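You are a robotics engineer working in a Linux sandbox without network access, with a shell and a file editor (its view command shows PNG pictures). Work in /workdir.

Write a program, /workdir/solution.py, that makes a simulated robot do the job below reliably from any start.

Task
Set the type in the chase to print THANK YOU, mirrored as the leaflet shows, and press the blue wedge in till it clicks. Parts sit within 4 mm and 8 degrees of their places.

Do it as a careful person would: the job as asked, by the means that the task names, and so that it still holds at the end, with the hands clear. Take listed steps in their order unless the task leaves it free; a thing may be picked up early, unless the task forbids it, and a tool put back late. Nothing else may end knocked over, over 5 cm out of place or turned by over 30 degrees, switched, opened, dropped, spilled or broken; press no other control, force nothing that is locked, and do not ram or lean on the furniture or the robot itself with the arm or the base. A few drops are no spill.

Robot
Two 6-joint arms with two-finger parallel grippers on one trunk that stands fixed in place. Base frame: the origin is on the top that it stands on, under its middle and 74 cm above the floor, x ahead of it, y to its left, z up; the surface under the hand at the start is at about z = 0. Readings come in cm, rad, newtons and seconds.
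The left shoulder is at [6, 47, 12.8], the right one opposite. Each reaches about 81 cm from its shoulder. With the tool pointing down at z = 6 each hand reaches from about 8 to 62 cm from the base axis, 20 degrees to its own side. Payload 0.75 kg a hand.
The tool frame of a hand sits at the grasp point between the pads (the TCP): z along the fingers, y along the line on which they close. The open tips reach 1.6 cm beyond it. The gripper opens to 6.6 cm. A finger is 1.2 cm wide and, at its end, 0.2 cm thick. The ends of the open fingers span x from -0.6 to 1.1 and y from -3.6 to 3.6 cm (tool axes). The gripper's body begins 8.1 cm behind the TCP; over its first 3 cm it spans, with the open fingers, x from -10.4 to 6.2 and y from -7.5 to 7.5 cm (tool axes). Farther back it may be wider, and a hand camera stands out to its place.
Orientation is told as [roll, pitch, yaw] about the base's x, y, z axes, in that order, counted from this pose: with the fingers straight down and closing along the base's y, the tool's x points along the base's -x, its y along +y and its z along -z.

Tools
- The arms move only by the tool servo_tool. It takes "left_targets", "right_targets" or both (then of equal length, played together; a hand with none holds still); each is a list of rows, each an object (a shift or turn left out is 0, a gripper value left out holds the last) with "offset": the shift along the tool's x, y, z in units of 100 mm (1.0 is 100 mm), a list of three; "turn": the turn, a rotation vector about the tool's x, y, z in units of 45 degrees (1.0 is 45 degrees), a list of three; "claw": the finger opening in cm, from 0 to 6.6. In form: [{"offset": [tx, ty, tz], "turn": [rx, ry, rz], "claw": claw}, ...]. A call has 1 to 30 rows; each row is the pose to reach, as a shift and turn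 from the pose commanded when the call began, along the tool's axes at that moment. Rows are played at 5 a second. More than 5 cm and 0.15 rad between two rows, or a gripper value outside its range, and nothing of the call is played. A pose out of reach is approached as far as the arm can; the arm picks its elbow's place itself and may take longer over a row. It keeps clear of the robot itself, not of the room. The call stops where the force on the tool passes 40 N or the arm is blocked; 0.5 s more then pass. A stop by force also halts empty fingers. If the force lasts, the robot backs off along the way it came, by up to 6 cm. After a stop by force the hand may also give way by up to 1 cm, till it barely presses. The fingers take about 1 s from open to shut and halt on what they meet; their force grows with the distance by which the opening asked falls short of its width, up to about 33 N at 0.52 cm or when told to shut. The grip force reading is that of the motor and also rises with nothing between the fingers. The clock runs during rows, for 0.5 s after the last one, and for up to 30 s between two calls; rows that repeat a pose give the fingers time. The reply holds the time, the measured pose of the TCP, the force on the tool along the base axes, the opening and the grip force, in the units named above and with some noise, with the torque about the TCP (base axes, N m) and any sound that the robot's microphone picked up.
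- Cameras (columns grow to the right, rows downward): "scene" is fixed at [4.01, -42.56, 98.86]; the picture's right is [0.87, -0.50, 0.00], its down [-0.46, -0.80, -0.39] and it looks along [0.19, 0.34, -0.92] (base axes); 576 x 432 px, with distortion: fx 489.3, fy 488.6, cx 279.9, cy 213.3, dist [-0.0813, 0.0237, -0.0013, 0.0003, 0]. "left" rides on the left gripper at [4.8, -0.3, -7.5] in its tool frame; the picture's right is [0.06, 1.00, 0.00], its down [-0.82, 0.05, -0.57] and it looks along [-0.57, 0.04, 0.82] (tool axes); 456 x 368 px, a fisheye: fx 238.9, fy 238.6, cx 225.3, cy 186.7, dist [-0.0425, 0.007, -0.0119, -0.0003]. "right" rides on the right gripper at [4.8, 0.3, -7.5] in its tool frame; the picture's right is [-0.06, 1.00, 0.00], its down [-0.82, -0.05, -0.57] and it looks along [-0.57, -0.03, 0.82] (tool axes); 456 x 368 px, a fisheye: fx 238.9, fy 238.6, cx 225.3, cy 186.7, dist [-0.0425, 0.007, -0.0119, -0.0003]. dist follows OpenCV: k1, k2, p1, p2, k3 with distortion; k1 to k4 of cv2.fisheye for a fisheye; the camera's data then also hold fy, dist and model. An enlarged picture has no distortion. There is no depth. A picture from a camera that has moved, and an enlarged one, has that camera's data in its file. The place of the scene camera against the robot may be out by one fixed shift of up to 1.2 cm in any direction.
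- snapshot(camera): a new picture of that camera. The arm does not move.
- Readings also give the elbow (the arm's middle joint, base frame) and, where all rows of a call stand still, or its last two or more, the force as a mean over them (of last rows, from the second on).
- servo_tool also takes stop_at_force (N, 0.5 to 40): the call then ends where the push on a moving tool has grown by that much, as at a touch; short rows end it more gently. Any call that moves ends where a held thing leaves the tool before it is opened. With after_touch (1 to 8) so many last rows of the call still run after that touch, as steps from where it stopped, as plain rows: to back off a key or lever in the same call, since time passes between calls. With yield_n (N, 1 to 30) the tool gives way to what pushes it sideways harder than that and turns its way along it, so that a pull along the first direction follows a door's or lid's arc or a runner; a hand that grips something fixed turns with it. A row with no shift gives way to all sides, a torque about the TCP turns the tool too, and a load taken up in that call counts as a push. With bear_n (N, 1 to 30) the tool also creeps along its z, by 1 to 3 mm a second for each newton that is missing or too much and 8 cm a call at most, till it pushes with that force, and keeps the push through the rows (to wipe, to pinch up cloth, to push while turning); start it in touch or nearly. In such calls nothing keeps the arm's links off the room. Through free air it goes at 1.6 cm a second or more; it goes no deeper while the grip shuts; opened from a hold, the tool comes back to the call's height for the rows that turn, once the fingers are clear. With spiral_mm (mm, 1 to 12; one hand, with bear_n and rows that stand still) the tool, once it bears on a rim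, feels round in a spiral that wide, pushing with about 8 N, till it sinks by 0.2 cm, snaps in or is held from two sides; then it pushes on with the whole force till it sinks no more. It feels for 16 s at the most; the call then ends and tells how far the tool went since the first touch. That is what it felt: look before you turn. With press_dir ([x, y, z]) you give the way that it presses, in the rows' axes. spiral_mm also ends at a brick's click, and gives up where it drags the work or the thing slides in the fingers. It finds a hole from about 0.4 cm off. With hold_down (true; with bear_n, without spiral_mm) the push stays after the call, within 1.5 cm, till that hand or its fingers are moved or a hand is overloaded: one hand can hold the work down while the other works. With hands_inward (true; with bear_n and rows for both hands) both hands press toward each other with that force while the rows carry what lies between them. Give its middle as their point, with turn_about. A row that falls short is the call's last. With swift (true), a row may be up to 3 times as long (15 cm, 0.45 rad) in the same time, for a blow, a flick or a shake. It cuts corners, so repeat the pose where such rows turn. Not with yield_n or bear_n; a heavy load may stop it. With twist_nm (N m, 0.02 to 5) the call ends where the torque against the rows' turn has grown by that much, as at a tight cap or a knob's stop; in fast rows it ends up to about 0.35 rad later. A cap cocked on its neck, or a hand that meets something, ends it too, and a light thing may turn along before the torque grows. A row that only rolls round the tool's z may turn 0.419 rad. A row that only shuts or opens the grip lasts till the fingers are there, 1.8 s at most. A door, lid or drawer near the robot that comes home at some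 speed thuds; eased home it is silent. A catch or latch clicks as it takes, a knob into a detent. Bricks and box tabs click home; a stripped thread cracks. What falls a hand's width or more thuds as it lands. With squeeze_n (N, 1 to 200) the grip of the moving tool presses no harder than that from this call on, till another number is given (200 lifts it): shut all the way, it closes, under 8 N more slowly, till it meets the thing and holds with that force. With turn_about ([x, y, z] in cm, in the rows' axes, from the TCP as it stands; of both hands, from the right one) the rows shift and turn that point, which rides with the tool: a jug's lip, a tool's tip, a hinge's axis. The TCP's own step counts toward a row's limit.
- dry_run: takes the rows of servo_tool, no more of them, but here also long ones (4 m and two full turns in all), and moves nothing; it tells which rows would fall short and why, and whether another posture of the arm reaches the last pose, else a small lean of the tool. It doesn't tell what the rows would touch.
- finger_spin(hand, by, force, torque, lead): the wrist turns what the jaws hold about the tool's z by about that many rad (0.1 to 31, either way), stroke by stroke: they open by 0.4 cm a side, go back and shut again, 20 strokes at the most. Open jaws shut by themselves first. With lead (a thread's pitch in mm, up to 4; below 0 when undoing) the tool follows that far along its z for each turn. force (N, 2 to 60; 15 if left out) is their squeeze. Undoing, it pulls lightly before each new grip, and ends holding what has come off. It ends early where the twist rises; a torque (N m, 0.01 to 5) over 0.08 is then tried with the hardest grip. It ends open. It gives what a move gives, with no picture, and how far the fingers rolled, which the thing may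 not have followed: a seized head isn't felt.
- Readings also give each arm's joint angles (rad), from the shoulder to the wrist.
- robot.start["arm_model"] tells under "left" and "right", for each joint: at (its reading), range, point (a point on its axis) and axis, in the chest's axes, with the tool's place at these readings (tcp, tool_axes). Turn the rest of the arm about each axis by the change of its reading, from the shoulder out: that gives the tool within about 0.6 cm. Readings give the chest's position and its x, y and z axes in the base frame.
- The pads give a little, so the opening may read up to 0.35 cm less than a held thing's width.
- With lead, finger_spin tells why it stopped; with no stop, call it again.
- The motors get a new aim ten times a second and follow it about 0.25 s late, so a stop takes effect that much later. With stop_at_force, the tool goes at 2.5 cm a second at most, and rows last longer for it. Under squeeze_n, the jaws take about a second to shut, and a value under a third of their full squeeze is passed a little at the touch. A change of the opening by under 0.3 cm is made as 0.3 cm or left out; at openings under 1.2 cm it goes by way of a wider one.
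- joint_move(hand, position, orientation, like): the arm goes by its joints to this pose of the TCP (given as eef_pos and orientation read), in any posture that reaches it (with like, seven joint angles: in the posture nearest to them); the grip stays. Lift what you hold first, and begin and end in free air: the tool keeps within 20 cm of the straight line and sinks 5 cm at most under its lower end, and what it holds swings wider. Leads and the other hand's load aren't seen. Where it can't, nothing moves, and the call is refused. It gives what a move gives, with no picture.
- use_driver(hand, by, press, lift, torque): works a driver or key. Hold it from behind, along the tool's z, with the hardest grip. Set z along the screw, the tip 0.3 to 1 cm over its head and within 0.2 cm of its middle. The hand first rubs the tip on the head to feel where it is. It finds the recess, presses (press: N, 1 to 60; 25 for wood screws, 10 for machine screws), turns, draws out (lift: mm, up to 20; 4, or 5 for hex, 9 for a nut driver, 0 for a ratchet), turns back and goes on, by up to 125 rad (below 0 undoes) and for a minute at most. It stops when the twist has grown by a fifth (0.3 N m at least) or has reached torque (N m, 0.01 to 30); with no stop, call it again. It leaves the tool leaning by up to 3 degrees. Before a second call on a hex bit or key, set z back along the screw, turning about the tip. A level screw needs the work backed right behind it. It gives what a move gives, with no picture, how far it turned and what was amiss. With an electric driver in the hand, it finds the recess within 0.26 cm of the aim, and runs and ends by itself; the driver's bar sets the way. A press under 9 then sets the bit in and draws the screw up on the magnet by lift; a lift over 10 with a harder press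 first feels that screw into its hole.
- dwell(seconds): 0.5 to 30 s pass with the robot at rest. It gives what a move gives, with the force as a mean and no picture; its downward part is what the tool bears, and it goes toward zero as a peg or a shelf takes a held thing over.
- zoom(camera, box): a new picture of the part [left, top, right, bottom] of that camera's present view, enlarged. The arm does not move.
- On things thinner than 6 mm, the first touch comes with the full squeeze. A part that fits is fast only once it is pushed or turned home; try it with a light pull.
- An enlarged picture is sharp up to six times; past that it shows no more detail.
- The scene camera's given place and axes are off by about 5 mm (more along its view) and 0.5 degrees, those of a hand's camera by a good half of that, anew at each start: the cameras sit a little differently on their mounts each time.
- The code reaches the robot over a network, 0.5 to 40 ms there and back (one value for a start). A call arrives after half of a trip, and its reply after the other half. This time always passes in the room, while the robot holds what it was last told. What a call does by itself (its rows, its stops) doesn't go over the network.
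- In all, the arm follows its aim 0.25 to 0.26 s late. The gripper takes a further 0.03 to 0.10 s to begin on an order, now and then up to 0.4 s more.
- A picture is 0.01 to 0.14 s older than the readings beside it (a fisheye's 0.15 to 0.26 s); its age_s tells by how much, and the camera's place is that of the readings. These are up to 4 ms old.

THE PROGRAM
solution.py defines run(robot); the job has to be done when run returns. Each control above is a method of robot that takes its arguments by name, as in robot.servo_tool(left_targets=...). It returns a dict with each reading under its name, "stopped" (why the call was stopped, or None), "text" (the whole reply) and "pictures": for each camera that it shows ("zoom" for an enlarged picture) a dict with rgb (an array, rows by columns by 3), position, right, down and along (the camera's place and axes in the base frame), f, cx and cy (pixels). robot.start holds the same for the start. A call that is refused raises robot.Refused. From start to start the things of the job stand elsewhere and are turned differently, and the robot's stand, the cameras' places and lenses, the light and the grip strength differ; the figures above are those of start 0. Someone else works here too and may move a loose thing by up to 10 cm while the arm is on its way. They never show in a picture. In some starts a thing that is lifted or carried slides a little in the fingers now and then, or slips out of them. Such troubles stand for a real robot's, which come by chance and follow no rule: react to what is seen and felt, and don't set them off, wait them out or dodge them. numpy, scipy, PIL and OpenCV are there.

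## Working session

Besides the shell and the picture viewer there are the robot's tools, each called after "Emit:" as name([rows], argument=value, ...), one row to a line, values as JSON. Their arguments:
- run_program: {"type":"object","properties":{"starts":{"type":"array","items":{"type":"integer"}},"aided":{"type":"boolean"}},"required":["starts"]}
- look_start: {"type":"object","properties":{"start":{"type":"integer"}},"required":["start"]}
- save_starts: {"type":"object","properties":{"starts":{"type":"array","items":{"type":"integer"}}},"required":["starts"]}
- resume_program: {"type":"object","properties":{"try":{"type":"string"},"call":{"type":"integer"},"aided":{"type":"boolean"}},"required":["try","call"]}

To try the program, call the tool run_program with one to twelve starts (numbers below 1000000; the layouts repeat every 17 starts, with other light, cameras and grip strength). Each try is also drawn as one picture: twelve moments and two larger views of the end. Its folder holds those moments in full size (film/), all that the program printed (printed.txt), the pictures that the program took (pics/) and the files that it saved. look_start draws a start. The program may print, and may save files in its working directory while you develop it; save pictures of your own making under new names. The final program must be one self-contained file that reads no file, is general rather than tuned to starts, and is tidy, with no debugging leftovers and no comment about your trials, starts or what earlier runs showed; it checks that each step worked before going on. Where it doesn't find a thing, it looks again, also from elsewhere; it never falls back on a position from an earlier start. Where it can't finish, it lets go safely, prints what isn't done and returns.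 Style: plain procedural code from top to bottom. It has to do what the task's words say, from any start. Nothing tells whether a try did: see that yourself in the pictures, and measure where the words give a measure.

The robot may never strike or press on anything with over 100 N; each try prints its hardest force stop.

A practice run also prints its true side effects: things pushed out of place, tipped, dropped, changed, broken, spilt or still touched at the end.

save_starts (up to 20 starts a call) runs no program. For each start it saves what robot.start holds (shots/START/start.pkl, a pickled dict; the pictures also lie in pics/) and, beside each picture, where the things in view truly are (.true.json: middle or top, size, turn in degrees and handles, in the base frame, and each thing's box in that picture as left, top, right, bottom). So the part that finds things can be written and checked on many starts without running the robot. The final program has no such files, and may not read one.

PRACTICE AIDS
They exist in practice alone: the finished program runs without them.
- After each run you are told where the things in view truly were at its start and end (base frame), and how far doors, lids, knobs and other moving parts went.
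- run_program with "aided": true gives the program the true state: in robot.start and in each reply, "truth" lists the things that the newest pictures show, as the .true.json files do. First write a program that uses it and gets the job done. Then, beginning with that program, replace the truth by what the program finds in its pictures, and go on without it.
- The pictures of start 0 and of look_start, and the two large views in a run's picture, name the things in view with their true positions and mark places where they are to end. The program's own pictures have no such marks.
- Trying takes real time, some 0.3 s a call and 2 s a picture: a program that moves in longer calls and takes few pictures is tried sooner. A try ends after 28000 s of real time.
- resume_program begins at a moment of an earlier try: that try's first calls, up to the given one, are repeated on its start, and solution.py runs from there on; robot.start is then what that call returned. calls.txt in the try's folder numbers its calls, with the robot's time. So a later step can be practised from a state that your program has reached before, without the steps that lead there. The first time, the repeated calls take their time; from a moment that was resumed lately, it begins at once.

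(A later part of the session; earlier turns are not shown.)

```bash
cd /workdir && cat src/e2_find.py src/f_survey.py
```

```text
# ---------------------------------------------------------------- finding things

PITCH = 0.15                               # of the views from above
PATCH = lattice((0, 0), (1.05, 1.45), 0.2, 0)


def mosaic(pics, points, measure):
    """A measure of the pictures at these level points, the steep views counting most."""
    total, count = 0, 0.02
    for pic in pics:
        shades, valid = from_above(pic, points)
        if valid.any():
            sight = pic.pose[:3, 3] - points
            weight = np.clip(sight[..., 2] / norm(sight, axis=2) - 0.7, 0, 1) * cv2.erode(valid.astype("u1"), np.ones((3, 3)))
            total, count = total + weight * measure(shades, valid), count + weight
    return np.broadcast_to(total / count, points.shape[:2]).astype("f4")


def whiteness(shades, valid):
    return likeness(shades, (0.02, -0.04))


def blockiness(shades, valid):
    """High where bare wood has edges that run both ways."""
    def spread(image):
        return cv2.GaussianBlur(image.astype("f4"), (0, 0), 1 / PITCH)

    gx, gy = [cv2.Sobel(shades, -1, *order) / 4 for order in ((1, 0), (0, 1))]
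    inside = cv2.erode(valid.astype("u1"), np.ones((5, 5)))
    scale = inside / ((gx ** 2 + gy ** 2).sum(axis=2) + 0.2 ** 2)
    xx, xy, yy = [spread(scale * (a * b).sum(axis=2)) for a, b in ((gx, gx), (gx, gy), (gy, gy))]
    weaker = (xx + yy) / 2 - np.hypot((xx - yy) / 2, xy)
    return weaker * spread(inside * likeness(shades, TINTS["wood"])) / (spread(inside) + 0.05)


def peaks(image, least, apart):
    """The image's highest points, as rows and columns, each standing apart from those before it."""
    image, found = image.copy(), []
    while image.max() > least and len(found) < 40:
        row, column = np.unravel_index(image.argmax(), image.shape)
        found.append((row, column))
        cv2.circle(image, (int(column), int(row)), int(apart / PITCH), 0, -1)
    return found


def ground(job, points):
    """The height of the table, the mat, the chase or the set type under these points."""
    frames, halves = solids_of([job.mat] + [thing for thing in job.things if thing.seated or thing.kind == "chase"])
    local = points @ frames[:, :3, :3].transpose(0, 2, 1) + frames[:, None, :3, 3]
    over = (np.abs(local[..., :2]) < halves[:, None, :2] - 0.15).all(axis=2)
    return (over * (points[:, 2] - local[..., 2] + halves[:, None, 2])).max(axis=0)


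def at_rest(job, kind, place):
    """The pose raised or lowered till the thing touches what is under it."""
    points = apply(place, SKINS[kind])
    return shift(z=(ground(job, points) - points[:, 2]).max()) @ place


SKINS = {kind: np.vstack([skin(solid, 0.5) for solid in SOLIDS[kind]]) for kind in LOOKS}


def levelled(kind, place):
    """The pose turned about the thing's middle till its uppermost face is level."""
    axis = np.abs(place[2, :3]).argmax()
    up = place[:3, axis] * np.sign(place[2, axis])
    return turn(np.cross(up, Z) / np.sinc(np.arccos(min(1, up[2])) / np.pi), middle(make_thing(kind, place))) @ place


def refine(job, thing, pics, others):
    """Match a thing again, taking it to lie flat on its ground where it nearly does."""
    flat = at_rest(job, thing.kind, levelled(thing.kind, thing.pose))
    free = match(thing.kind, thing.pose, pics, [0.05] * 3 + [0.1] * 3, others)
    if np.abs(free.pose[2, :3]).max() > np.cos(0.2):
        firm = match(thing.kind, flat, pics, [1e-4, 1e-4, 0.05, 0.2, 0.2, 0.02], others)
        if firm.score > free.score - 0.07:
            return firm
    return free


def views_of(pics, point, count):
    """The pictures that show a point best, from different sides."""
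    ring = point + 1.5 * np.array([X, -X, Y, -Y])
    pics = [pic for pic in pics if sample(pic.valid, project(pic, np.vstack([point, ring]))).sum() >= 4]
    sights = [(pic.pose[:3, 3] - point) / norm(pic.pose[:3, 3] - point) for pic in pics]
    merits = np.array([pic.f * sight[2] / norm(pic.pose[:3, 3] - point) for pic, sight in zip(pics, sights)])
    chosen = []
    for _ in range(min(count, len(pics))):
        chosen.append(merits.argmax())
        merits = merits * np.minimum(1, norm(sights - sights[chosen[-1]], axis=1) / 0.6 + 0.2)
        merits[chosen] = -1
    return [pics[i] for i in chosen]


def attitudes():
    """The ways in which a block can lie with its letter in sight."""
    steps = np.arange(24) * np.pi / 12
    result = [rot(Z * yaw) for yaw in steps]
    result += [rot(rot(Z * side) @ X * 0.42) @ rot(Z * yaw) for side in steps[::6] for yaw in steps]
    return result + [rot(Z * yaw) @ rot(X * np.pi / 2) @ rot(Z * roll) for yaw in steps for roll in steps[::6]]


ATTITUDES = attitudes()


def letters_near(job, spot, pic):
    """Blocks that one picture suggests near a point, the likeliest first."""
    eye = pic.pose[:3, 3]
    plane = lattice((0, 0), (2.65, 3.05), 0.2, 0)
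    found = []
    for rotation in ATTITUDES:
        hub = spot + 1.1 * rotation[:, 2]
        if rotation[:, 2] @ (eye - hub) / norm(eye - hub) < (0.25 if rotation[2, 2] < 0.5 else 0.55):
            continue
        shades, valid = from_above(pic, hub + plane @ rotation.T)
        for kinds in ([kind for kind in KINDS if kind != "heart"], ["heart"]):
            stencils = np.stack([ink_at(kind, PATCH.reshape(-1, 3), 0.12, (eye - hub) @ rotation) for kind in kinds], axis=1)
            marks = inkiness(kinds[0], shades)
            marks[~valid] = np.median(marks)
            windows = np.lib.stride_tricks.sliding_window_view(marks, PATCH.shape[:2])
            fits = correlation(windows.reshape(-1, len(stencils)), stencils)
            window, kind = np.unravel_index(fits.argmax(), fits.shape)
            offset = (np.array(np.unravel_index(window, windows.shape[:2])) - np.array(windows.shape[:2]) // 2) * 0.2
            found.append((fits.max(), kinds[kind], pose(rotation, hub + rotation[:, :2] @ offset)))
    things = []
    for score, kind, face in sorted(found, key=lambda item: -item[0])[:5]:
        sight = face[:3, 3] - eye
        place = face @ shift(z=-(SHOULDER + FACE) / 2)
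        place = shift(*sight * (at_rest(job, kind, place)[2, 3] - place[2, 3]) / sight[2]) @ place
        things.append(make_thing(kind, place, score))
    return things


def best_of(kind, places, pics, reach, others):
    """The pose among these that fits the pictures best, the poses differing in their place only."""
    seen = sightings(kind, places[len(places) // 2], pics, others)
    scores = rate(kind, places, seen, reach)[0]
    return make_thing(kind, places[scores.argmax()], scores.max())


def shifted(place, reach, pitch):
    places = np.tile(place, ((2 * int(reach / pitch) + 1) ** 2, 1, 1))
    places[:, :3, 3] += lattice((0, 0), (reach, reach), pitch, 0).reshape(-1, 3)
    return places


def alike(one, other, distance, angle):
    change = difference(one.pose @ shift(z=1), other.pose @ shift(z=1))
    return one.kind == other.kind and norm(change[3:]) < distance and norm(change[:3]) < angle


def pick_best(job, guesses, pics, others, count, spread):
    """Match the likeliest of these guesses and return the one that fits best, if it convinces."""
    chosen, fitted = [], []
    for guess in sorted(guesses, key=lambda thing: -thing.score):
        if len(chosen) == count or (chosen and guess.score < chosen[0].score - 0.25):
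            break
        if not any(alike(guess, other, 0.7, 0.55) for other in chosen):
            chosen.append(guess)
            fitted.append(match(guess.kind, guess.pose, pics, spread, others))
    best = max(fitted, key=lambda thing: thing.score, default=None)
    return refine(job, best, pics, others) if best and convincing(best) else None


def borne_out(thing, ink=0.25):
    """Whether the pictures agree with a matched thing."""
    return thing.edge > 0.42 and thing.paint > 0.45 and (thing.facing < 0.25 or thing.ink > ink)


def convincing(thing):
    """Whether they also show what it is."""
    if thing.kind in KINDS:
        return borne_out(thing, 0.64) and thing.paint > 0.55 and thing.facing > 0.25
    return thing.edge > 0.48 and thing.paint > (0.8 if thing.kind == "blank" else 0.55)


def lettered_near(job, spot, pics, others):
    guesses = [thing for pic in pics for thing in letters_near(job, spot, pic) if thing.score > 0.55]
    for thing in guesses:
        thing.score += 0.4 * judge(thing.kind, thing.pose, pics, others).score
    return pick_best(job, guesses, pics, others, 4, [0.12] * 3 + [0.2] * 3)


def block_near(job, spot, pics, others):
    """The block near a point: with its letter if that shows, else as a blank. None if there is none."""
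    spot = np.r_[spot[:2], ground(job, spot[None])[0] + 1.15]
    pics = views_of(pics, spot, 4)
    thing = lettered_near(job, spot, pics, others)
    if thing or not pics:
        return thing
    guesses = []
    for yaw, roll in product(np.arange(12) * np.pi / 12, (0, np.pi / 2)):
        place = pose(rot(Z * yaw) @ rot(X * np.pi / 2) @ rot(Z * roll), spot) @ shift(z=-SHOULDER / 2)
        guesses.append(best_of("blank", shifted(at_rest(job, "blank", place), 1.25, 0.4), pics[:3], 0.2, others))
    thing = pick_best(job, [guess for guess in guesses if guess.score > 0.4], pics, others, 3, [0.12] * 3 + [0.25] * 3)
    return thing and (lettered_near(job, middle(thing), pics, others) or thing)


def stick_near(job, kind, spot, yaw, pics, others):
    """The bar or the wedge, lying about there and that way, or None."""
    spot = np.r_[spot[:2], 1.6]
    pics = views_of(pics, spot, 4)
    guesses = []
    rolls = (0,) if kind == "bar" else (0, 1.1, 1.57, -1.1, -1.57)
    for roll, (turned, pitch) in product(rolls, ((0, 0), (-0.07, 0), (0.07, 0), (0, -0.13), (0, 0.13))):
        place = pose(rot(Z * (yaw + turned)) @ rot(Y * pitch) @ rot(X * roll), spot) @ shift(z=-0.8)
        guesses.append(best_of(kind, shifted(at_rest(job, kind, place), 1.25, 0.3), pics, 0.2, others))
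    return pick_best(job, guesses, pics, others, 3, [0.06] * 3 + [0.25] * 3)


def stick_spots(kind, pics, points, mask):
    """Places and directions of long patches of the bar's or the wedge's colour."""
    colour = mosaic(pics, points, lambda shades, valid: likeness(shades, TINTS[kind]) ** 2) * mask.astype("f4")
    yaws = np.arange(24) * np.pi / 24
    offsets = lattice((0, 0), (7, 7), PITCH, 0)
    fits = []
    for yaw in yaws:
        along, across = np.abs(offsets @ rot(Z * yaw)).transpose(2, 0, 1)[:2]
        core, halo = (along < 5.7) & (across < 0.7), (along < 7) & (across < 2.4)
        fits.append(cv2.filter2D(colour, -1, 1.5 * core / core.sum() - halo / halo.sum()))
    fits = np.array(fits)
    return [(points[peak], yaws[fits[:, peak[0], peak[1]].argmax()]) for peak in peaks(fits.max(axis=0), 0.12, 8)[:2]]


def before_leaflet(job, points):
    local = apply(inv(job.leaflet.pose), points * (1, 1, 0))
    return (local[..., 1] < 0) | (np.abs(local[..., 0]) - np.maximum(0, local[..., 1] - 2) > LEAFLET_WIDTH / 2 + 0.5)


def overlap(thing, others):
    core = (apply(thing.pose, SKINS[thing.kind]) + middle(thing)) / 2
    return bool(others) and gaps(core, solids_of(others)).min() < 0


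def around(thing, points):
    """Which of these level points lie over or just beside a thing."""
    level = points.reshape(-1, 3) * (1, 1, 0) + Z * middle(thing)[2]
    return gaps(level, solids_of([thing])).reshape(points.shape[:2]) < (1.5 if thing.kind in WIDTH else 0.6)


def find_leaflet(job, pics):
    """Place the leaflet by the line along which its white foot meets the table."""
    edge = job.mat.pose[:2, 3] + (MAT_SIZE[0] / 2, 0)
    points = lattice(edge + (5, 0), (5, 16), PITCH, 0.2)
    rise = cv2.Sobel(cv2.GaussianBlur(mosaic(pics, points, whiteness), (0, 0), 2), -1, 0, 1)
    across = points[0, :, 1] - edge[1]
    _, foot, slope = max((sample(rise, np.c_[np.arange(len(across)), (foot + slope * across) / PITCH]).sum(), foot, slope)
                         for foot, slope in product(np.arange(1, 9, PITCH), np.arange(-0.15, 0.15, 0.01)))
    place = shift(edge[0] + foot, edge[1]) @ turn(-Z * (np.pi / 2 + slope))
    white = mosaic(pics, apply(place, lattice((0, 0.6), (34, 0.3), PITCH, 0.2)), whiteness).mean(axis=1)
    along = np.convolve(white - 0.4, np.ones(int(LEAFLET_WIDTH / PITCH)), "same").argmax() - len(white) // 2
    job.leaflet.pose = place @ shift(along * PITCH) @ turn(-X * LEAFLET_LEAN)


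def find_chase(job, pics):
    """The chase, found by its red tab and its walls."""
    points = lattice(job.mat.pose[:2, 3], MAT_SIZE / 2, PITCH, MAT_TOP + 1.5)
    red = cv2.GaussianBlur(mosaic(pics, points, lambda shades, valid: likeness(shades, TINTS["chase"])), (0, 0), 0.8 / PITCH)
    guesses = []
    for peak, yaw in product(peaks(red, 0.15, 4)[:6], np.arange(4) * np.pi / 2):
        place = shift(*points[peak][:2], MAT_TOP + FLOOR) @ turn(Z * yaw) @ shift(y=-SOLIDS["chase"][1][0][1])
        guesses.append(best_of("chase", shifted(place, 1, 0.33), views_of(pics, place[:3, 3], 4), 0.2, []))
    if not guesses:
        return None
    best = max(guesses, key=lambda thing: thing.score)
    best = match("chase", best.pose, views_of(pics, best.pose[:3, 3], 5), [1e-4, 1e-4, 0.04, 0.3, 0.3, 0.02])
    return best if best.edge > 0.5 else None


def find_parts(job, pics, centre, half):
    """Add to the job's things the parts that these pictures show round a centre."""
    points = lattice(centre, half, PITCH, 1.8)
    for kind in ("wedge", "bar"):
        if all(thing.kind != kind for thing in job.things):
            spots = stick_spots(kind, pics, points, before_leaflet(job, points))
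            found = [stick_near(job, kind, spot, yaw, pics, job.things) for spot, yaw in spots]
            job.things += sorted(filter(None, found), key=lambda thing: -thing.score)[:1]
    points = lattice(centre, half, PITCH, 2.3)
    promise = mosaic(pics, points, blockiness) * before_leaflet(job, points)
    parts = [thing for thing in job.things if thing.kind != "chase"]
    for thing in parts:
        promise[around(thing, points)] = 0
    for _ in range(45):
        smooth = cv2.GaussianBlur(promise, (0, 0), 0.9 / PITCH)
        if smooth.max() < 0.04:
            break
        spot = points[np.unravel_index(smooth.argmax(), smooth.shape)]
        promise[norm(points - spot, axis=2) < 1.7] = 0
        thing = block_near(job, spot, pics, job.things)
        if thing and not overlap(thing, parts) and before_leaflet(job, middle(thing)):
            job.things.append(thing)
            parts.append(thing)
            promise[around(thing, points)] = 0


# ---------------------------------------------------------------- the first look round

def mat_fit(pics, centre, reach, pitch):
    """The place near centre, in steps of pitch, at which the mat's outline fits the green best."""
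    points = lattice(centre, MAT_SIZE / 2 + reach, 0.5, MAT_TOP)
    votes = np.zeros(points.shape[:2], "f4")
    for pic in pics:
        shades, valid = from_above(pic, points)
        votes += valid * (is_green(shades) - 1.0 * (tint(shades)[..., 0] > 0.07))
    outline = np.ones((2 * MAT_SIZE + 1).astype(int), "f4")
    fits = cv2.matchTemplate(np.clip(votes, -1, 1), outline, cv2.TM_CCORR)[::int(2 * pitch), ::int(2 * pitch)]
    return centre - reach + pitch * np.array(np.unravel_index(fits.argmax(), fits.shape))


def scene_picture(job):
    height, width = job.robot.start["pictures"]["scene"]["rgb"].shape[:2]
    raw = job.robot.zoom(camera="scene", box=[0, 0, width, height])["pictures"]["zoom"]
    pic = make_picture(raw, camera_pose(raw))
    shades, valid = from_above(pic, lattice((32, 0), (18, 45), 0.5, MAT_TOP))
    recast(pic, cast_of(shades[valid], 0.12))
    dbg_pic(job, None, pic, raw)  # dbg
    return pic


def place_mat(job, centre):
    """Put the mat there, and the leaflet as near behind it as it can stand until it has been seen."""
    job.mat.pose = shift(*centre)
    job.leaflet.pose = job.mat.pose @ shift(MAT_SIZE[0] / 2 + 2) @ turn(-Z * np.pi / 2) @ turn(-X * LEAFLET_LEAN)


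def find_mat(job):
    """The mat's rough place, from the scene camera with the arms in two different places."""
    pics = [scene_picture(job)]
    for arm in job.arms:
        park(job, arm)
    pics.append(scene_picture(job))
    place_mat(job, mat_fit(pics, np.array([32.0, 0.0]), np.array([22, 40]), 0.5))
    job.fixtures += [job.mat, job.leaflet]


def learn_arm(job, arm):
    """Look at the mat from many sides and work out the arm's errors and its camera's colour cast."""
    centre, side = job.mat.pose[:2, 3], np.sign(arm.points[1, 1])
    end = centre[1] + side * (MAT_SIZE[1] / 2 - 7)
    inner = side * min(side * end - 4, max(side * centre[1], abs(arm.points[1, 1]) - 46))
    pics = []
    for i in range(20):
        if i >= 9 and len(arm.fixes) >= 8:
            break
        target = np.array([centre[0] + 5 * np.cos(2.1 * i) - 1, inner + (end - inner) * (i % 9) / 8, MAT_TOP])
        slant = (0.1, 0.6, 0.35)[i % 3] * np.array([np.cos(2.4 * i), np.sin(2.4 * i)])
        pics.append(look(job, target, (22, 25, 27)[i % 3], slant, arms=[arm], spin=1.1 * i - 2))
    pics = [pic for pic in pics if pic]
    if len(arm.fixes) < 5:
        raise Trouble("the %s camera does not make out the mat" % arm.name)
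    calibrate(arm, whole=True)
    arm.cast = np.median(np.vstack([tint(pic.shades)[is_green(pic.shades)] + pic.cast for pic in pics]), axis=0) - MAT_TINT
    for pic in pics:
        recast(pic, arm.cast)
        pic.pose = tool_pose(arm, pic.q) @ lens(arm)
    seen = mat_fit(pics, centre, np.array([8, 8]), GRID)
    if not any(other.calibrated for other in job.arms):
        place_mat(job, seen - arm.errors[15:])
    offset = job.mat.pose[:2, 3] - seen
    arm.errors[15:] += offset
    arm.fixes = [(q, shift(*offset) @ place) for q, place in arm.fixes]
    for pic in pics:
        pic.pose = shift(*offset) @ pic.pose
    arm.calibrated = True
    say(job, arm.name, len(arm.fixes), "of", len(pics), "errors", arm.errors[:12] * 57.3, arm.errors[12:], "cast", arm.cast, "offset", offset)  # dbg
    return pics


def survey(job, slant=(0, 0)):
    """Pictures from above of the mat and the table round it."""
    pics = []
    for arm in job.arms:
        if not arm.calibrated:
            pics += learn_arm(job, arm)
        spots = lattice(job.mat.pose[:2, 3], (15, 33), 1, 2)[1::14, 1::16]
        spots[:, 1::2] = spots[::-1, 1::2]
        spots = spots.transpose(1, 0, 2).reshape(-1, 3)
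        side = np.sign(arm.points[1, 1])
        for spot in spots[::int(side)]:
            if (spot[1] > 0) == (side > 0):
                pics.append(look(job, spot, 23, slant, arms=[arm], spin=np.pi * (spot[0] > job.mat.pose[0, 3] + 5)))
    return [pic for pic in pics if pic]


def first_look(job):
    """Find the mat, the leaflet, the chase, the parts and the free places on the mat."""
    find_mat(job)
    pics = survey(job)
    find_leaflet(job, pics)
    job.chase = find_chase(job, pics)
    if job.chase is None:
        pics += survey(job, (0.3, 0.2))
        job.chase = find_chase(job, pics)
    if job.chase is None:
        raise Trouble("the chase is not to be seen")
    job.things.append(job.chase)
    job.setter = min(job.arms, key=lambda arm: norm(arm.points[1, :2] - job.chase.pose[:2, 3]))
    find_parts(job, pics, job.mat.pose[:2, 3], FIELD)
    points = lattice(job.mat.pose[:2, 3], MAT_SIZE / 2 + 1, 0.5, MAT_TOP)
    green = cv2.blur(mosaic(pics, points, lambda shades, valid: is_green(shades)), (2, 2))
    job.taken = points[(green < 0.45) | (ground(job, points.reshape(-1, 3)).reshape(green.shape) < 0.1)]


# ---------------------------------------------------------------- keeping track of the parts

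FIELD = (26, 44)                           # how far from the mat's middle parts are looked for


def others_than(job, thing):
    return [other for other in job.things if other is not thing]


def loose(job, *kinds):
    return [thing for thing in job.things if thing.kind in kinds and not thing.seated]


def size_of(thing):
    """The radius that a close picture of a part has to take in."""
    return 3.8 if thing.kind in WIDTH else 7.5


def lose(job, thing, spot):
    """Strike a part off the list, to be searched for round a point."""
    say(job, "LOST", thing.kind, spot)  # dbg
    job.things = others_than(job, thing)
    job.clues.append(spot)


def search(job):
    """Look for lost parts where they were last known, or with no such clue all over."""
    if job.clues:
        centre, half = job.clues.pop()[:2], (13, 13)
        pics = [look(job, np.r_[centre + 5 * side, 2], 22, -0.15 * side) for side in np.array([(1, 1), (1, -1), (-1, -1), (-1, 1)])]
    else:
        centre, half = job.mat.pose[:2, 3], FIELD
        pics = survey(job, job.random.uniform(-0.3, 0.3, 2))
    pics = [pic for pic in pics if pic]
    for thing in loose(job, *WIDTH, "bar", "wedge"):
        views = views_of(pics, middle(thing), 3)
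        if len(views) > 1 and (np.abs(middle(thing)[:2] - centre) < half).all():
            if not borne_out(match(thing.kind, thing.pose, views, [0.02] * 3 + [0.15] * 3, others_than(job, thing))):
                job.things = others_than(job, thing)
    find_parts(job, pics, centre, half)
    say(job, "searched:", [(t.kind, np.round(middle(t)[:2]).tolist()) for t in job.things if not t.seated])  # dbg


def inspect(job, thing):
    """Look at a part closely, from more sides till its letter shows, and correct its kind and pose."""
    spot, others = middle(thing), others_than(job, thing)
    if thing.kind in WIDTH and abs(thing.pose[2, 2]) < 0.7:
        face = thing.pose[:2, 2] / norm(thing.pose[:2, 2])
        beside = face[::-1] * (1, -1)
        slants = [-0.8 * face, 0.8 * face if thing.kind == "blank" else 0.4 * beside, 0.8 * beside, -0.8 * beside]
    else:
        diagonal = thing.pose[:2, :2] @ (0.2, 0.3)
        slants = [diagonal, -diagonal] + [0.8 * side for side in np.array([(1, 0), (0, 1), (-1, 0), (0, -1)])]
    pics, found = [], None
    for count, slant in enumerate(slants, 1):
        pics += filter(None, [look(job, spot, 11 + size_of(thing), slant, size_of(thing))])
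        if len(pics) < 2 and count < len(slants):
            continue
        if thing.kind in WIDTH:
            found = block_near(job, spot, pics, others)
        else:
            found = stick_near(job, thing.kind, spot, np.arctan2(thing.pose[1, 0], thing.pose[0, 0]), pics, others)
        if found is None or found.kind not in WIDTH or found.ink > 0.75:
            break
    if found is None or overlap(found, [other for other in others if other is not job.chase]):
        lose(job, thing, spot)
        return False
    say(job, "inspected", thing.kind, "->", found.kind, "e%.2f p%.2f i%.2f f%.1f" % (found.edge, found.paint, found.ink, found.facing))  # dbg
    thing.kind, thing.pose, thing.ink = found.kind, found.pose, found.ink
    say_truth(job, thing)  # dbg
    return True


def certainty(thing):
    """How far a block's reading is to be trusted: below 0.75 unless it was seen well and stands face up."""
    return thing.ink - (lean(thing.pose) > 0.8)


def locate(job, kind):
    """A loose part of this kind, just seen from close by; or else a block to be turned over and read again."""
    searches, seen = 0, []
    for _ in range(30):
        blocks = sorted(loose(job, *WIDTH) if kind in KINDS else [], key=certainty)
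        known = sorted(loose(job, kind), key=lambda thing: 20 * lean(thing.pose) + norm(middle(thing) - job.setter.points[1]))
        doubted = [thing for thing in blocks if certainty(thing) < 0.75 + searches and all(thing is not other for other in seen)]
        if known or (doubted and not job.clues):
            thing = (known or doubted)[0]
            seen.append(thing)
            if inspect(job, thing) and thing.kind == kind:
                return thing
        elif blocks and certainty(blocks[0]) <= 0 and not job.clues:
            return blocks[0]
        elif searches < 2:
            searches += not job.clues
            search(job)
        else:
            break
    return None
```

```bash
cd /workdir && cat src/g_plan.py src/h_work.py
```

```text
# ---------------------------------------------------------------- choosing grips and places

SLACK = 1.2                                # how much wider than a part the fingers open for it
STANDOFF = 5.0
TILT = 0.8                                 # the most that the hand leans to take or leave a part


def make_grip(tips, closing, approach, width, cost=0):
    """A grip in a part's frame: where the fingertips are, the line they close on and the way they point."""
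    tool = pose(np.c_[np.cross(closing, approach), closing, approach], tips) @ shift(-PAD, 0, -TIP)
    return SimpleNamespace(tool=tool, width=width, cost=cost)


def setting_grips(job, kind):
    """Grips from straight above that keep the fingers over the chase's walls, or at need over the bar."""
    height, closing, width = {"bar": (0.75, Y, 1.6), "wedge": (2.3, X, 4.4)}.get(kind, (SHOULDER - 0.74, Y, LENGTH))
    heights = [(height, 0), (1.67, 2)] if kind in WIDTH and job.daring else [(height, 0)]
    return [make_grip(height * Z, side * closing, -Z, width, cost) for height, cost in heights for side in (1, -1)]


def handling_grips(job, thing):
    """Deep grips from all sides, to move a part or stand it up, and at need shallow ones."""
    if thing.kind == "wedge":
        holds = [(2.0 * Z, 0.05, X, 4.4), (1.6 * Z, 0.2, Z, 3.2)]
    elif thing.kind == "bar":
        holds = [(0.8 * Z, 0.2, Y, 1.6)]
    else:
        holds = [(1.1 * Z, depth, axis, width) for depth in ((0.4, -0.57) if job.daring else (0.4,))
                 for axis, width in ((X, WIDTH[thing.kind]), (Y, LENGTH), (Z, FACE))]
    grips = []
    for (centre, depth, axis, width), side, angle in product(holds, (1, -1), (0, -0.3, 0.3, -0.55, 0.55, -0.79, 0.79)):
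        down = -thing.pose[2, :3]
        if abs(down @ axis) < 0.6:
            down = down - (down @ axis) * axis
            approach = rot(axis * angle) @ down / norm(down)
            grips.append(make_grip(centre + depth * approach, side * axis, approach, width, 2 * (depth < 0)))
    return grips


def hand_room(tool, opening, solids):
    """The room to spare round the open hand at this pose and on its way there."""
    ends = np.vstack(fingers(opening))
    return min(min(room(ends, tool @ shift(z=-back), solids) - 0.12, room(HAND, tool @ shift(z=-back), solids) - 0.6)
               for back in (0, 2.5))


def reach(arm, tool):
    """The postures for a pose of the tool and for standing back from it, or None."""
    q = posture(arm, tool)
    back = None if q is None else posture(arm, tool @ shift(z=-STANDOFF), q)
    return None if back is None else (q, back)


def takes(job, thing, place, grips, arms, cants=(0,)):
    """The ways to take a part that lies at place. A canted hand rolls the part straight as it shuts."""
    solids = solids_of(job.fixtures + others_than(job, thing) + [make_thing(thing.kind, place)])
    for grip, arm in product(grips, arms):
        for cant in cants:
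            pinch = grip.tool @ turn(X * cant, TIP * Z)
            tilt = np.arccos(min(1, -(place @ pinch)[2, 2]))
            postures = tilt < TILT + 0.1 and reach(arm, place @ pinch)
            if not postures:
                break
            space = hand_room(place @ pinch, grip.width + SLACK, solids)
            if space > -job.daring:
                cost = grip.cost + 0.5 * tilt + 3 * abs(cant) - 3 * min(space, 0.4) + 0.3 * (arm is not job.setter)
                cost += 0.05 * effort(arm, postures[1]) + job.random.uniform(0, job.daring)
                yield SimpleNamespace(arm=arm, grip=grip, pinch=pinch, q=postures[0], back=postures[1], cost=cost)
                break


def setting_takes(job, thing, place):
    """The ways in which the setting arm can take a part so as to set it in the chase."""
    slot = next((slot for slot in job.slots if slot.kind == thing.kind and not slot.thing), job.slots[0])
    solids, grips = solids_of(job.fixtures), []
    for grip in setting_grips(job, thing.kind):
        tool = job.chase.pose @ slot.pose @ grip.tool
        if reach(job.setter, tool) and room(HAND, tool, solids) > 1:
            grips.append(grip)
    return takes(job, thing, place, grips, [job.setter])


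def stage_of(kind, up):
    """0 for a part that stands with this axis up, 1 if it lies on its side, 2 if on its face."""
    return 0 if kind == "bar" else int(1 - np.round(up[2] * 0.75))


def rests(thing, grip):
    """The axes with which a part held so can be left upward, each with the lean of the hand that it takes."""
    ups = (Z,) if thing.kind == "bar" else (Z, Y, -Y) if thing.kind == "wedge" else (Z, X, -X, Y, -Y, -Z)
    topple = 0.35 if thing.kind in WIDTH else 0.1
    for up in ups:
        tilt = np.arccos(np.clip(-grip.tool[:3, 2] @ up, -1, 1))
        if abs(grip.tool[:3, 1] @ up) < 0.1 and tilt < TILT + topple:
            yield up, tilt, topple


def gets_on(job, thing, place, up):
    """Whether a part left at place can be set from there or turned further toward upright."""
    if thing.kind == "blank":
        return True
    stage = stage_of(thing.kind, up)
    if stage == 0:
        return any(setting_takes(job, thing, place))
    grips = [grip for grip in handling_grips(job, make_thing(thing.kind, place))
             if any(stage_of(thing.kind, axis) < stage for axis, _, _ in rests(thing, grip))]
    return any(takes(job, thing, place, grips, [job.setter]))


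def free_spots(job, arm, thing):
    """Points on the mat within easy reach of this arm and the setting one, the roomiest first."""
    points = lattice(job.mat.pose[:2, 3], MAT_SIZE / 2 - 2, 1, MAT_TOP + 1).reshape(-1, 3)
    space = gaps(points, obstacles(job, thing, job.mat))
    bare = cKDTree(job.taken[:, :2]).query(points[:, :2])[0]
    away, stretch = [norm(points[:, :2] - one.points[1, :2], axis=1) for one in (job.setter, arm)]
    merit = np.minimum(space, 7) + np.minimum(bare, 3) - 0.04 * norm(points - middle(thing), axis=1)
    merit -= 0.1 * np.abs(away - 38) + 0.25 * np.maximum(np.maximum(away, stretch) - 52, 0)
    merit += job.random.uniform(0, 10 * job.daring, len(points))
    spots = []
    for i in np.argsort(-merit):
        if space[i] > 2.8 and bare[i] > 2 and away[i] < 58 and all(norm(points[i] - spot) > 2.5 for spot in spots):
            spots.append(points[i])
    return spots


def puts(job, arm, thing, grip, up, spots):
    """Poses at which an arm can leave a part with this axis up, each with the postures for it."""
    solids, loose_solids = obstacles(job, thing), obstacles(job, thing, job.mat)
    taken = cKDTree(job.taken[:, :2])
    tilt, topple = next((tilt, topple) for axis, tilt, topple in rests(thing, grip) if axis @ up > 0.9)
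    level = pose(rot(np.cross(up, Z) * np.pi / 2) if up[2] == 0 else rot(X * np.pi * (up[2] < 0)))
    level = level @ shift(*-SOLIDS[thing.kind][0][0])
    righting = np.cross(level[:3, :3] @ grip.tool[:3, 2], -Z) / max(np.sin(tilt), 1e-6)
    for spot, yaw in product(spots, np.arange(12) * np.pi / 6):
        if norm(spot[:2] - arm.points[1, :2]) > 60 + 20 * np.sin(tilt):
            continue
        final = at_rest(job, thing.kind, shift(*spot) @ turn(Z * yaw) @ level)
        body = apply(final, SKINS[thing.kind])
        if taken.query(body[:, :2])[0].min() < 0.6 or gaps(body, loose_solids).min() < 1.2:
            continue
        for left in sorted({max(0, tilt - TILT), min(topple, max(0, tilt - 0.5))}):
            place = at_rest(job, thing.kind, shift(*spot) @ turn(Z * yaw) @ turn(righting * left) @ level)
            postures = reach(arm, place @ grip.tool)
            if postures and hand_room(place @ grip.tool, grip.width + SLACK, solids) > 0:
                if gets_on(job, thing, final, up):
                    yield SimpleNamespace(place=place, final=final, q=postures[0])
                break


def moves(job, thing):
    """Ways to bring a part nearer to being set: a take, and the axis that is to point up after it."""
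    now = stage_of(thing.kind, thing.pose[2, :3])
    options = []
    for take in takes(job, thing, thing.pose, handling_grips(job, thing), job.arms, (0, 0.17, -0.17)):
        for up, tilt, _ in rests(thing, take.grip):
            stage = stage_of(thing.kind, up)
            if thing.kind == "blank":
                stage = int((up @ thing.pose[2, :3] > 0.7) == thing.staged)
            if stage <= now or thing.kind == "blank":
                options.append((stage, take.cost + 0.5 * tilt + 2 * max(0, tilt - TILT), take, up))
    spots = {arm.name: free_spots(job, arm, thing) for arm in job.arms}
    for stage in range(3):
        for _, _, take, up in sorted((option for option in options if option[0] == stage), key=lambda option: option[1])[:10]:
            if any(puts(job, take.arm, thing, take.grip, up, spots[take.arm.name])):
                yield take, up


# ---------------------------------------------------------------- taking and leaving parts

GUARD = 30                                 # newtons at which a move toward something ends


def holding(arm):
    return arm.held is not None and abs(arm.opening - arm.hold.width + 0.1) < (0.9 if arm.held.kind == "blank" else 0.45)


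def rise(job, arm, height=4.0):
    """Lift the hand straight up, or as nearly so as the arm reaches."""
    tool = tool_pose(arm)
    inward = arm.points[1] - tool[:3, 3]
    for draw in (0, 0.03, 0.1):
        goal = shift(*inward[:2] * draw, height) @ tool
        if posture(arm, goal, arm.q) is not None:
            return glide(job, arm, goal, step=0.8)
    return False


def pick(job, thing, take):
    """Take a part and lift it. False, with nothing touched, if the arm cannot get there."""
    arm, grip = take.arm, take.grip
    if not travel(job, arm, take.back, beyond=[take.q]):
        return False
    pic = take_picture(job, arm, window_on(arm, middle(thing), size_of(thing)))
    seen = match(thing.kind, thing.pose, [pic], [0.005, 0.005, 0.02, 0.15, 0.15, 0.02], others_than(job, thing))
    say(job, "pick", thing.kind, arm.name, "tilt %.0f w%.1f" % (np.degrees(np.arccos(-tool_pose(arm)[2, 2])), grip.width), "e%.2f p%.2f i%.2f" % (seen.edge, seen.paint, seen.ink), difference(seen.pose, thing.pose)[3:])  # dbg
    if not borne_out(seen):
        lose(job, thing, middle(thing))
        raise Trouble("the part has been moved")
    thing.pose = seen.pose
    goal = thing.pose @ take.pinch
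    glide(job, arm, goal @ shift(z=-3), hold=2, claw=grip.width + SLACK + 0.7 * (thing.kind == "blank"))
    if glide(job, arm, goal, step=0.5, hold=1, stop_at_force=GUARD) and 0.25 < miss_of(arm, goal) < 0.8:
        glide(job, arm, goal @ shift(z=-1.5), step=0.5)
        glide(job, arm, goal, step=0.5, hold=1, stop_at_force=GUARD)
    if miss_of(arm, goal) > 0.5:
        raise Trouble("the fingers met something on their way to the part")
    miss = difference(inv(tool_pose(arm)) @ thing.pose, inv(take.pinch))
    set_claw(job, arm, 0, rows=4)
    arm.held, arm.hold, arm.grip = thing, grip, nudge(inv(grip.tool), miss * (0, 1, 0, 1, 0, 1))
    say(job, "   closed", arm.opening, "miss", miss * [57, 57, 57, 1, 1, 1])  # dbg
    if not (holding(arm) and rise(job, arm) and holding(arm)):
        raise Trouble("the part is not in the fingers")
    return True


def release(job, arm, slack):
    """Open the fingers a little, draw back and open them fully."""
    thing, tool = arm.held, tool_pose(arm)
    thing.pose, arm.held = tool @ arm.grip, None
    set_claw(job, arm, min(OPEN, arm.opening + 0.1 + slack))
    if posture(arm, tool @ shift(z=-STANDOFF), arm.q) is None:
        rise(job, arm)
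    else:
        glide(job, arm, tool @ shift(z=-STANDOFF), step=0.8)
    set_claw(job, arm, OPEN, rows=2)


def put_down(job, arm, up):
    """Leave the held part on a free place of the mat with this axis up. False if there is none to be had."""
    thing, tried = arm.held, 0
    for put in puts(job, arm, thing, arm.hold, up, free_spots(job, arm, thing)):
        goal = shift(z=0.08) @ put.place @ inv(arm.grip)
        above = posture(arm, shift(z=4) @ goal, put.q)
        if above is not None and travel(job, arm, above, beyond=[put.q]):
            say(job, "put", thing.kind, "at", put.final[:2, 3], "tilt %.0f, left %.0f" % (np.degrees(np.arccos(-goal[2, 2])), np.degrees(norm(difference(put.place, put.final)[:3]))))  # dbg
            if not (holding(arm) and glide(job, arm, goal, step=0.6, hold=1, stop_at_force=GUARD)) or tool_pose(arm)[2, 3] > goal[2, 3] + 0.8:
                job.taken = np.vstack([job.taken, put.final[:3, 3]])
                raise Trouble("the part cannot be put down there")
            release(job, arm, SLACK)
            thing.pose, thing.staged = put.final, True
            return True
        tried += 1
        if tried > 12:
            break
    return False


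def move(job, thing):
    """Bring a part to the setting arm, standing it up if that can be done in one go."""
    for count, (take, up) in enumerate(moves(job, thing)):
        if pick(job, thing, take):
            if put_down(job, take.arm, up):
                return
            break
        if count > 8:
            break
    raise Trouble("no way to move the %s" % thing.kind)


def recover(job):
    """After trouble: hands empty and raised, and a part that got away marked for a search."""
    for arm in job.arms:
        if arm.held and not holding(arm):
            lose(job, arm.held, tool_pose(arm)[:3, 3])
            arm.held = None
            set_claw(job, arm, min(OPEN, arm.hold.width + 0.7))
        if tool_pose(arm)[2, 3] < 7:
            rise(job, arm, 9 - tool_pose(arm)[2, 3])
        if arm.held:
            ups = sorted(rests(arm.held, arm.hold), key=lambda rest: rest[1])
            if not any(put_down(job, arm, up) for up, _, _ in ups):
                place = tool_pose(arm) @ arm.grip
                glide(job, arm, shift(z=0.3) @ at_rest(job, arm.held.kind, place) @ inv(arm.grip), step=0.5, stop_at_force=15)
                release(job, arm, SLACK)
        if arm.opening < OPEN - 0.3:
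            set_claw(job, arm, OPEN)


# ---------------------------------------------------------------- setting the type

ROWS = (("T", "H", "A", "N", "K"), ("bar",), ("heart", "Y", "O", "U", "heart"), ("wedge",))
HOVER = 3.5                                # a part's foot over the chase's floor before it goes in


def make_slots():
    """The parts' places in the chase, packed toward its far right corner, in the leaflet's order."""
    slots, top = [], POCKET[1] / 2
    for row, kinds in enumerate(ROWS):
        right = POCKET[0] / 2
        for kind in kinds:
            width, depth = 2 * SOLIDS[kind][0][1][:2]
            place = shift(right - width / 2, top - depth / 2)
            slots.append(SimpleNamespace(index=len(slots), kind=kind, row=row, pose=place, thing=None))
            right -= width
        top -= depth
    return slots


def leeway(job, slot):
    """The gaps between a slot and what is set or the walls: to its right, to its left and beyond it."""
    half = SOLIDS[slot.kind][0][1]
    x, y = slot.pose[:2, 3]
    right, left, beyond = POCKET[0] / 2 - x, POCKET[0] / 2 + x, POCKET[1] / 2 - y
    for other in job.slots:
        if other.thing:
            points = apply(inv(job.chase.pose @ slot.pose) @ other.thing.pose, SKINS[other.kind])
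            if other.row < slot.row:
                beyond = points[np.abs(points[:, 0]) < half[0] + 0.6, 1].min(initial=beyond)
            elif other.row == slot.row and other.pose[0, 3] > x:
                right = min(right, points[:, 0].min())
            elif other.row == slot.row:
                left = min(left, -points[:, 0].max())
    return right - half[0], left - half[0], beyond - half[1]


def route(job, arm, slot, attempt):
    """The held part's way into its slot, as poses relative to the slot: on the way down, and then along the floor.

    The bar and the wedge dip their right end in first; the wedge sweeps the row tight before that.
    A block comes down clear of its neighbours, is pushed up to them and is eased off again.
    """
    right, left, beyond = leeway(job, slot)
    push = 0.2 + 0.08 * attempt
    if slot.kind not in WIDTH:
        tilt = turn(Y * 0.09)
        if slot.kind == "bar":
            y = min(beyond, 0) - 0.95
            down = [shift(-0.5, y, HOVER + 0.5) @ tilt]
        else:
            y, clear = -0.17, min(beyond, 0) - 0.35
            down = [shift(-0.5, clear, HOVER), shift(-0.5, clear, 1.55), shift(-0.5, 0.1, 1.55), shift(-0.5, y, 1.55)]
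        return down + [shift(-0.5, y, 1.05) @ tilt, shift(push, y, 1.05) @ tilt,
                       shift(push - 0.08, y, 0.55), shift(-0.03, y, 0.12)], []
    tips = apply(inv(arm.grip), np.vstack(fingers(arm.opening)))[:, 2].min()
    low = max(0.1, (WALL if slot.row == 0 else 1.6) + 0.2 - tips)
    if low > 0.9:
        raise Trouble("the block sits too deep in the fingers")
    x, y = min(right, 0) - 0.35, min(beyond, 0) - 0.35
    y = max(y, (y + 0.35 - POCKET[1] / 2 + LENGTH / 2 - slot.pose[1, 3]) / 2)
    eased = shift(0.08, -0.06, max(0.08, low - 0.15))
    if x + left > 0.3:
        return [shift(x, y, HOVER), shift(x, y, low)], [shift(x, 0.12, low), shift(push, -0.03, low), eased]
    level = WALL + 0.25 + 0.12 * (0, 1, -1)[attempt]
    down = [shift(x, y, HOVER), shift(x, y, level), shift(push, y, level), shift(push / 2, y, low)]
    return down, [shift(0.05, 0.1, low), eased]


def check_grip(job, arm):
    """See how the part sits in the fingers now."""
    thing = arm.held
    spots = [1.5 * Z] if thing.kind in WIDTH else [Z - 3.5 * X, Z + 3.5 * X]
    pics = [take_picture(job, arm, window_on(arm, apply(tool_pose(arm) @ arm.grip, spot), 3.6)) for spot in spots]
    pics = [SimpleNamespace(**dict(vars(pic), pose=lens(arm))) for pic in pics]
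    kept = match(thing.kind, arm.grip, pics, [0.005, 0.01, 0.005, 0.06, 0.03, 0.04])
    slid = match(thing.kind, arm.grip, pics, [0.01, 0.12, 0.01, 0.35, 0.04, 0.3])
    seen = kept if kept.score > slid.score - 0.04 else slid
    say(job, "   in hand", "kept" if seen is kept else "SLID", "%.2f/%.2f e%.2f p%.2f i%.2f" % (kept.score, slid.score, seen.edge, seen.paint, seen.ink), difference(seen.pose, arm.grip) * [57, 57, 57, 1, 1, 1])  # dbg
    if not borne_out(seen) or lean(pose(DOWN) @ seen.pose) > 0.25:
        raise Trouble("the %s has slid in the fingers" % thing.kind)
    arm.grip = seen.pose
    say_truth(job, make_thing(thing.kind, tool_pose(arm) @ arm.grip))  # dbg


def lead_in(job, arm, slot, places, **options):
    """Move the held part through poses relative to its slot. Returns where it has got to."""
    origin = job.chase.pose @ slot.pose
    glide(job, arm, *[origin @ place @ inv(arm.grip) for place in places], step=0.3, hold=2, learn=False, **options)
    if not holding(arm):
        raise Trouble("the %s has left the fingers" % slot.kind)
    now = inv(origin) @ tool_pose(arm) @ arm.grip
    say(job, "   led to", places[-1][:3, 3], "now", now[:3, 3], np.degrees(rotvec(now[:3, :3])), "F", arm.force)  # dbg
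    return now[:3, 3]


def press_home(job, arm, slot):
    """Press the wedge down harder and harder till it clicks, and ease off."""
    for depth in np.arange(0.3, 2.4, 0.25):
        if job.locked or arm.force[2] > 34:
            break
        lead_in(job, arm, slot, [shift(-0.08, -0.12, -depth)])
    lead_in(job, arm, slot, [shift(-0.08, -0.12, -0.08)])


def insert(job, arm, slot):
    """Lower the held part into its slot, feeling its way along its neighbours, and leave it there."""
    thing, job.locked = arm.held, False
    origin = job.chase.pose @ slot.pose
    start = origin @ route(job, arm, slot, 0)[0][0] @ inv(arm.grip)
    above = posture(arm, start)
    if above is None or not travel(job, arm, above):
        raise Trouble("the %s arm cannot get over the chase" % arm.name)
    for attempt in range(3):
        check_grip(job, arm)
        down, along = route(job, arm, slot, attempt)
        settle(job, arm, origin @ down[0] @ inv(arm.grip), within=0.15, tries=2)
        now = lead_in(job, arm, slot, down[1:], stop_at_force=GUARD)
        if now[2] < down[-1][2, 3] + (0.35 if arm.force[2] > 10 else 0.65):
            break
        lead_in(job, arm, slot, [shift(*now[:2], HOVER), down[0]])
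    else:
        raise Trouble("the %s does not go into its place" % thing.kind)
    for place in along:
        lead_in(job, arm, slot, [place])
    if thing.kind == "wedge":
        press_home(job, arm, slot)
    release(job, arm, 0.7)
    if thing.kind == "wedge" and not job.locked:
        raise Trouble("the wedge has not clicked in")
    thing.seated, slot.thing = True, thing


def in_slot(job, slot, pics):
    """Whether a slot's part sits flat in about its place. If so, its pose is corrected."""
    kind, origin, others = slot.kind, job.chase.pose @ slot.pose, others_than(job, slot.thing)
    known = origin @ shift(y=(inv(origin) @ slot.thing.pose)[1, 3])
    guesses = [best_of(kind, shifted(known @ turn(Z * yaw), 0.8, 0.15), pics, 0.1, others) for yaw in (-0.07, 0, 0.07)]
    guess = max(guesses, key=lambda thing: thing.score)
    flat = match(kind, guess.pose, pics, [1e-4, 1e-4, 0.03, 0.1, 0.1, 0.02], others)
    free = match(kind, flat.pose, pics, [0.06] * 3 + [0.15] * 3, others)
    raised = (apply(free.pose, SKINS[kind]) - apply(flat.pose, SKINS[kind]))[:, 2].max()
    perched = free.score > flat.score + 0.1 and raised > 0.45
    off = inv(origin) @ flat.pose
    near = abs(off[0, 3]) < 0.9 and abs(off[1, 3]) < (1.8 if kind == "bar" else 0.65) and abs(heading(off)) < 0.2
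    DBG['seen'].append("%s(%.2f %.2f %.0f e%.0f p%.0f i%.0f +%.0f r%.1f)%s" % (kind, *off[:2, 3], np.degrees(heading(off)), 100 * flat.edge, 100 * flat.paint, 100 * flat.ink, 100 * (free.score - flat.score), raised, "" if borne_out(flat, 0.5) and near and not perched else " UNSEATED"))  # dbg
    if perched or not near or not borne_out(flat, 0.5):
        return False
    slot.thing.pose = flat.pose
    return True


def review(job):
    """Look into the chase. A part out of its slot counts as loose again, and so do those that shut it in."""
    doubted = [slot for slot in job.slots if slot.thing]
    for slants in (((0.3, 0.2), (-0.15, -0.25)), ((-0.2, 0.25), (0.25, -0.25))):
        pics = [look(job, apply(job.chase.pose, 2 * Z), 18, slant, 8.5, [job.setter]) for slant in slants]
        pics = [pic for pic in pics if pic]
        chase = match("chase", job.chase.pose, pics, [1e-4, 1e-4, 0.005, 0.1, 0.1, 0.005], others_than(job, job.chase))
        say(job, "review chase e%.2f" % chase.edge, difference(chase.pose, job.chase.pose)[2:] * [57, 1, 1, 1])  # dbg
        if chase.edge > 0.45:
            job.chase.pose = chase.pose
        DBG['seen'] = []  # dbg
        doubted = [slot for slot in doubted if not in_slot(job, slot, pics)]
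        say(job, "   ", " ".join(DBG['seen']))  # dbg
        if not doubted:
            break
    for slot in job.slots:
        if slot.thing and any(slot.index >= other.index and (slot.row == other.row or slot.kind == "wedge") for other in doubted):
            slot.thing.seated, slot.thing = False, None
    job.shaken = bool(doubted)


def strays(job):
    """The loose parts that lie in or on the chase, the wedge first."""
    inward = inv(job.chase.pose)
    return [thing for thing in loose(job, "wedge") + loose(job, "bar", *WIDTH)
            if (np.abs(apply(inward @ thing.pose, SKINS[thing.kind])[:, :2]) < POCKET / 2 + 0.3).all(axis=1).any()]


def advance(job, slot):
    """One step toward filling a slot: clear the chase, bring the part to where it can be set from, or set it."""
    thing = locate(job, slot.kind)
    if thing is None:
        return False
    blocking = [other for other in strays(job) if other is not thing]
    options = list(setting_takes(job, thing, thing.pose)) if thing.kind == slot.kind else []
    if blocking:
        if inspect(job, blocking[0]):
            move(job, blocking[0])
    elif options and job.shaken:
        review(job)
    elif any(pick(job, thing, take) for take in sorted(options, key=lambda take: take.cost)):
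        insert(job, job.setter, slot)
        review(job)
    else:
        move(job, thing)
    return True
```

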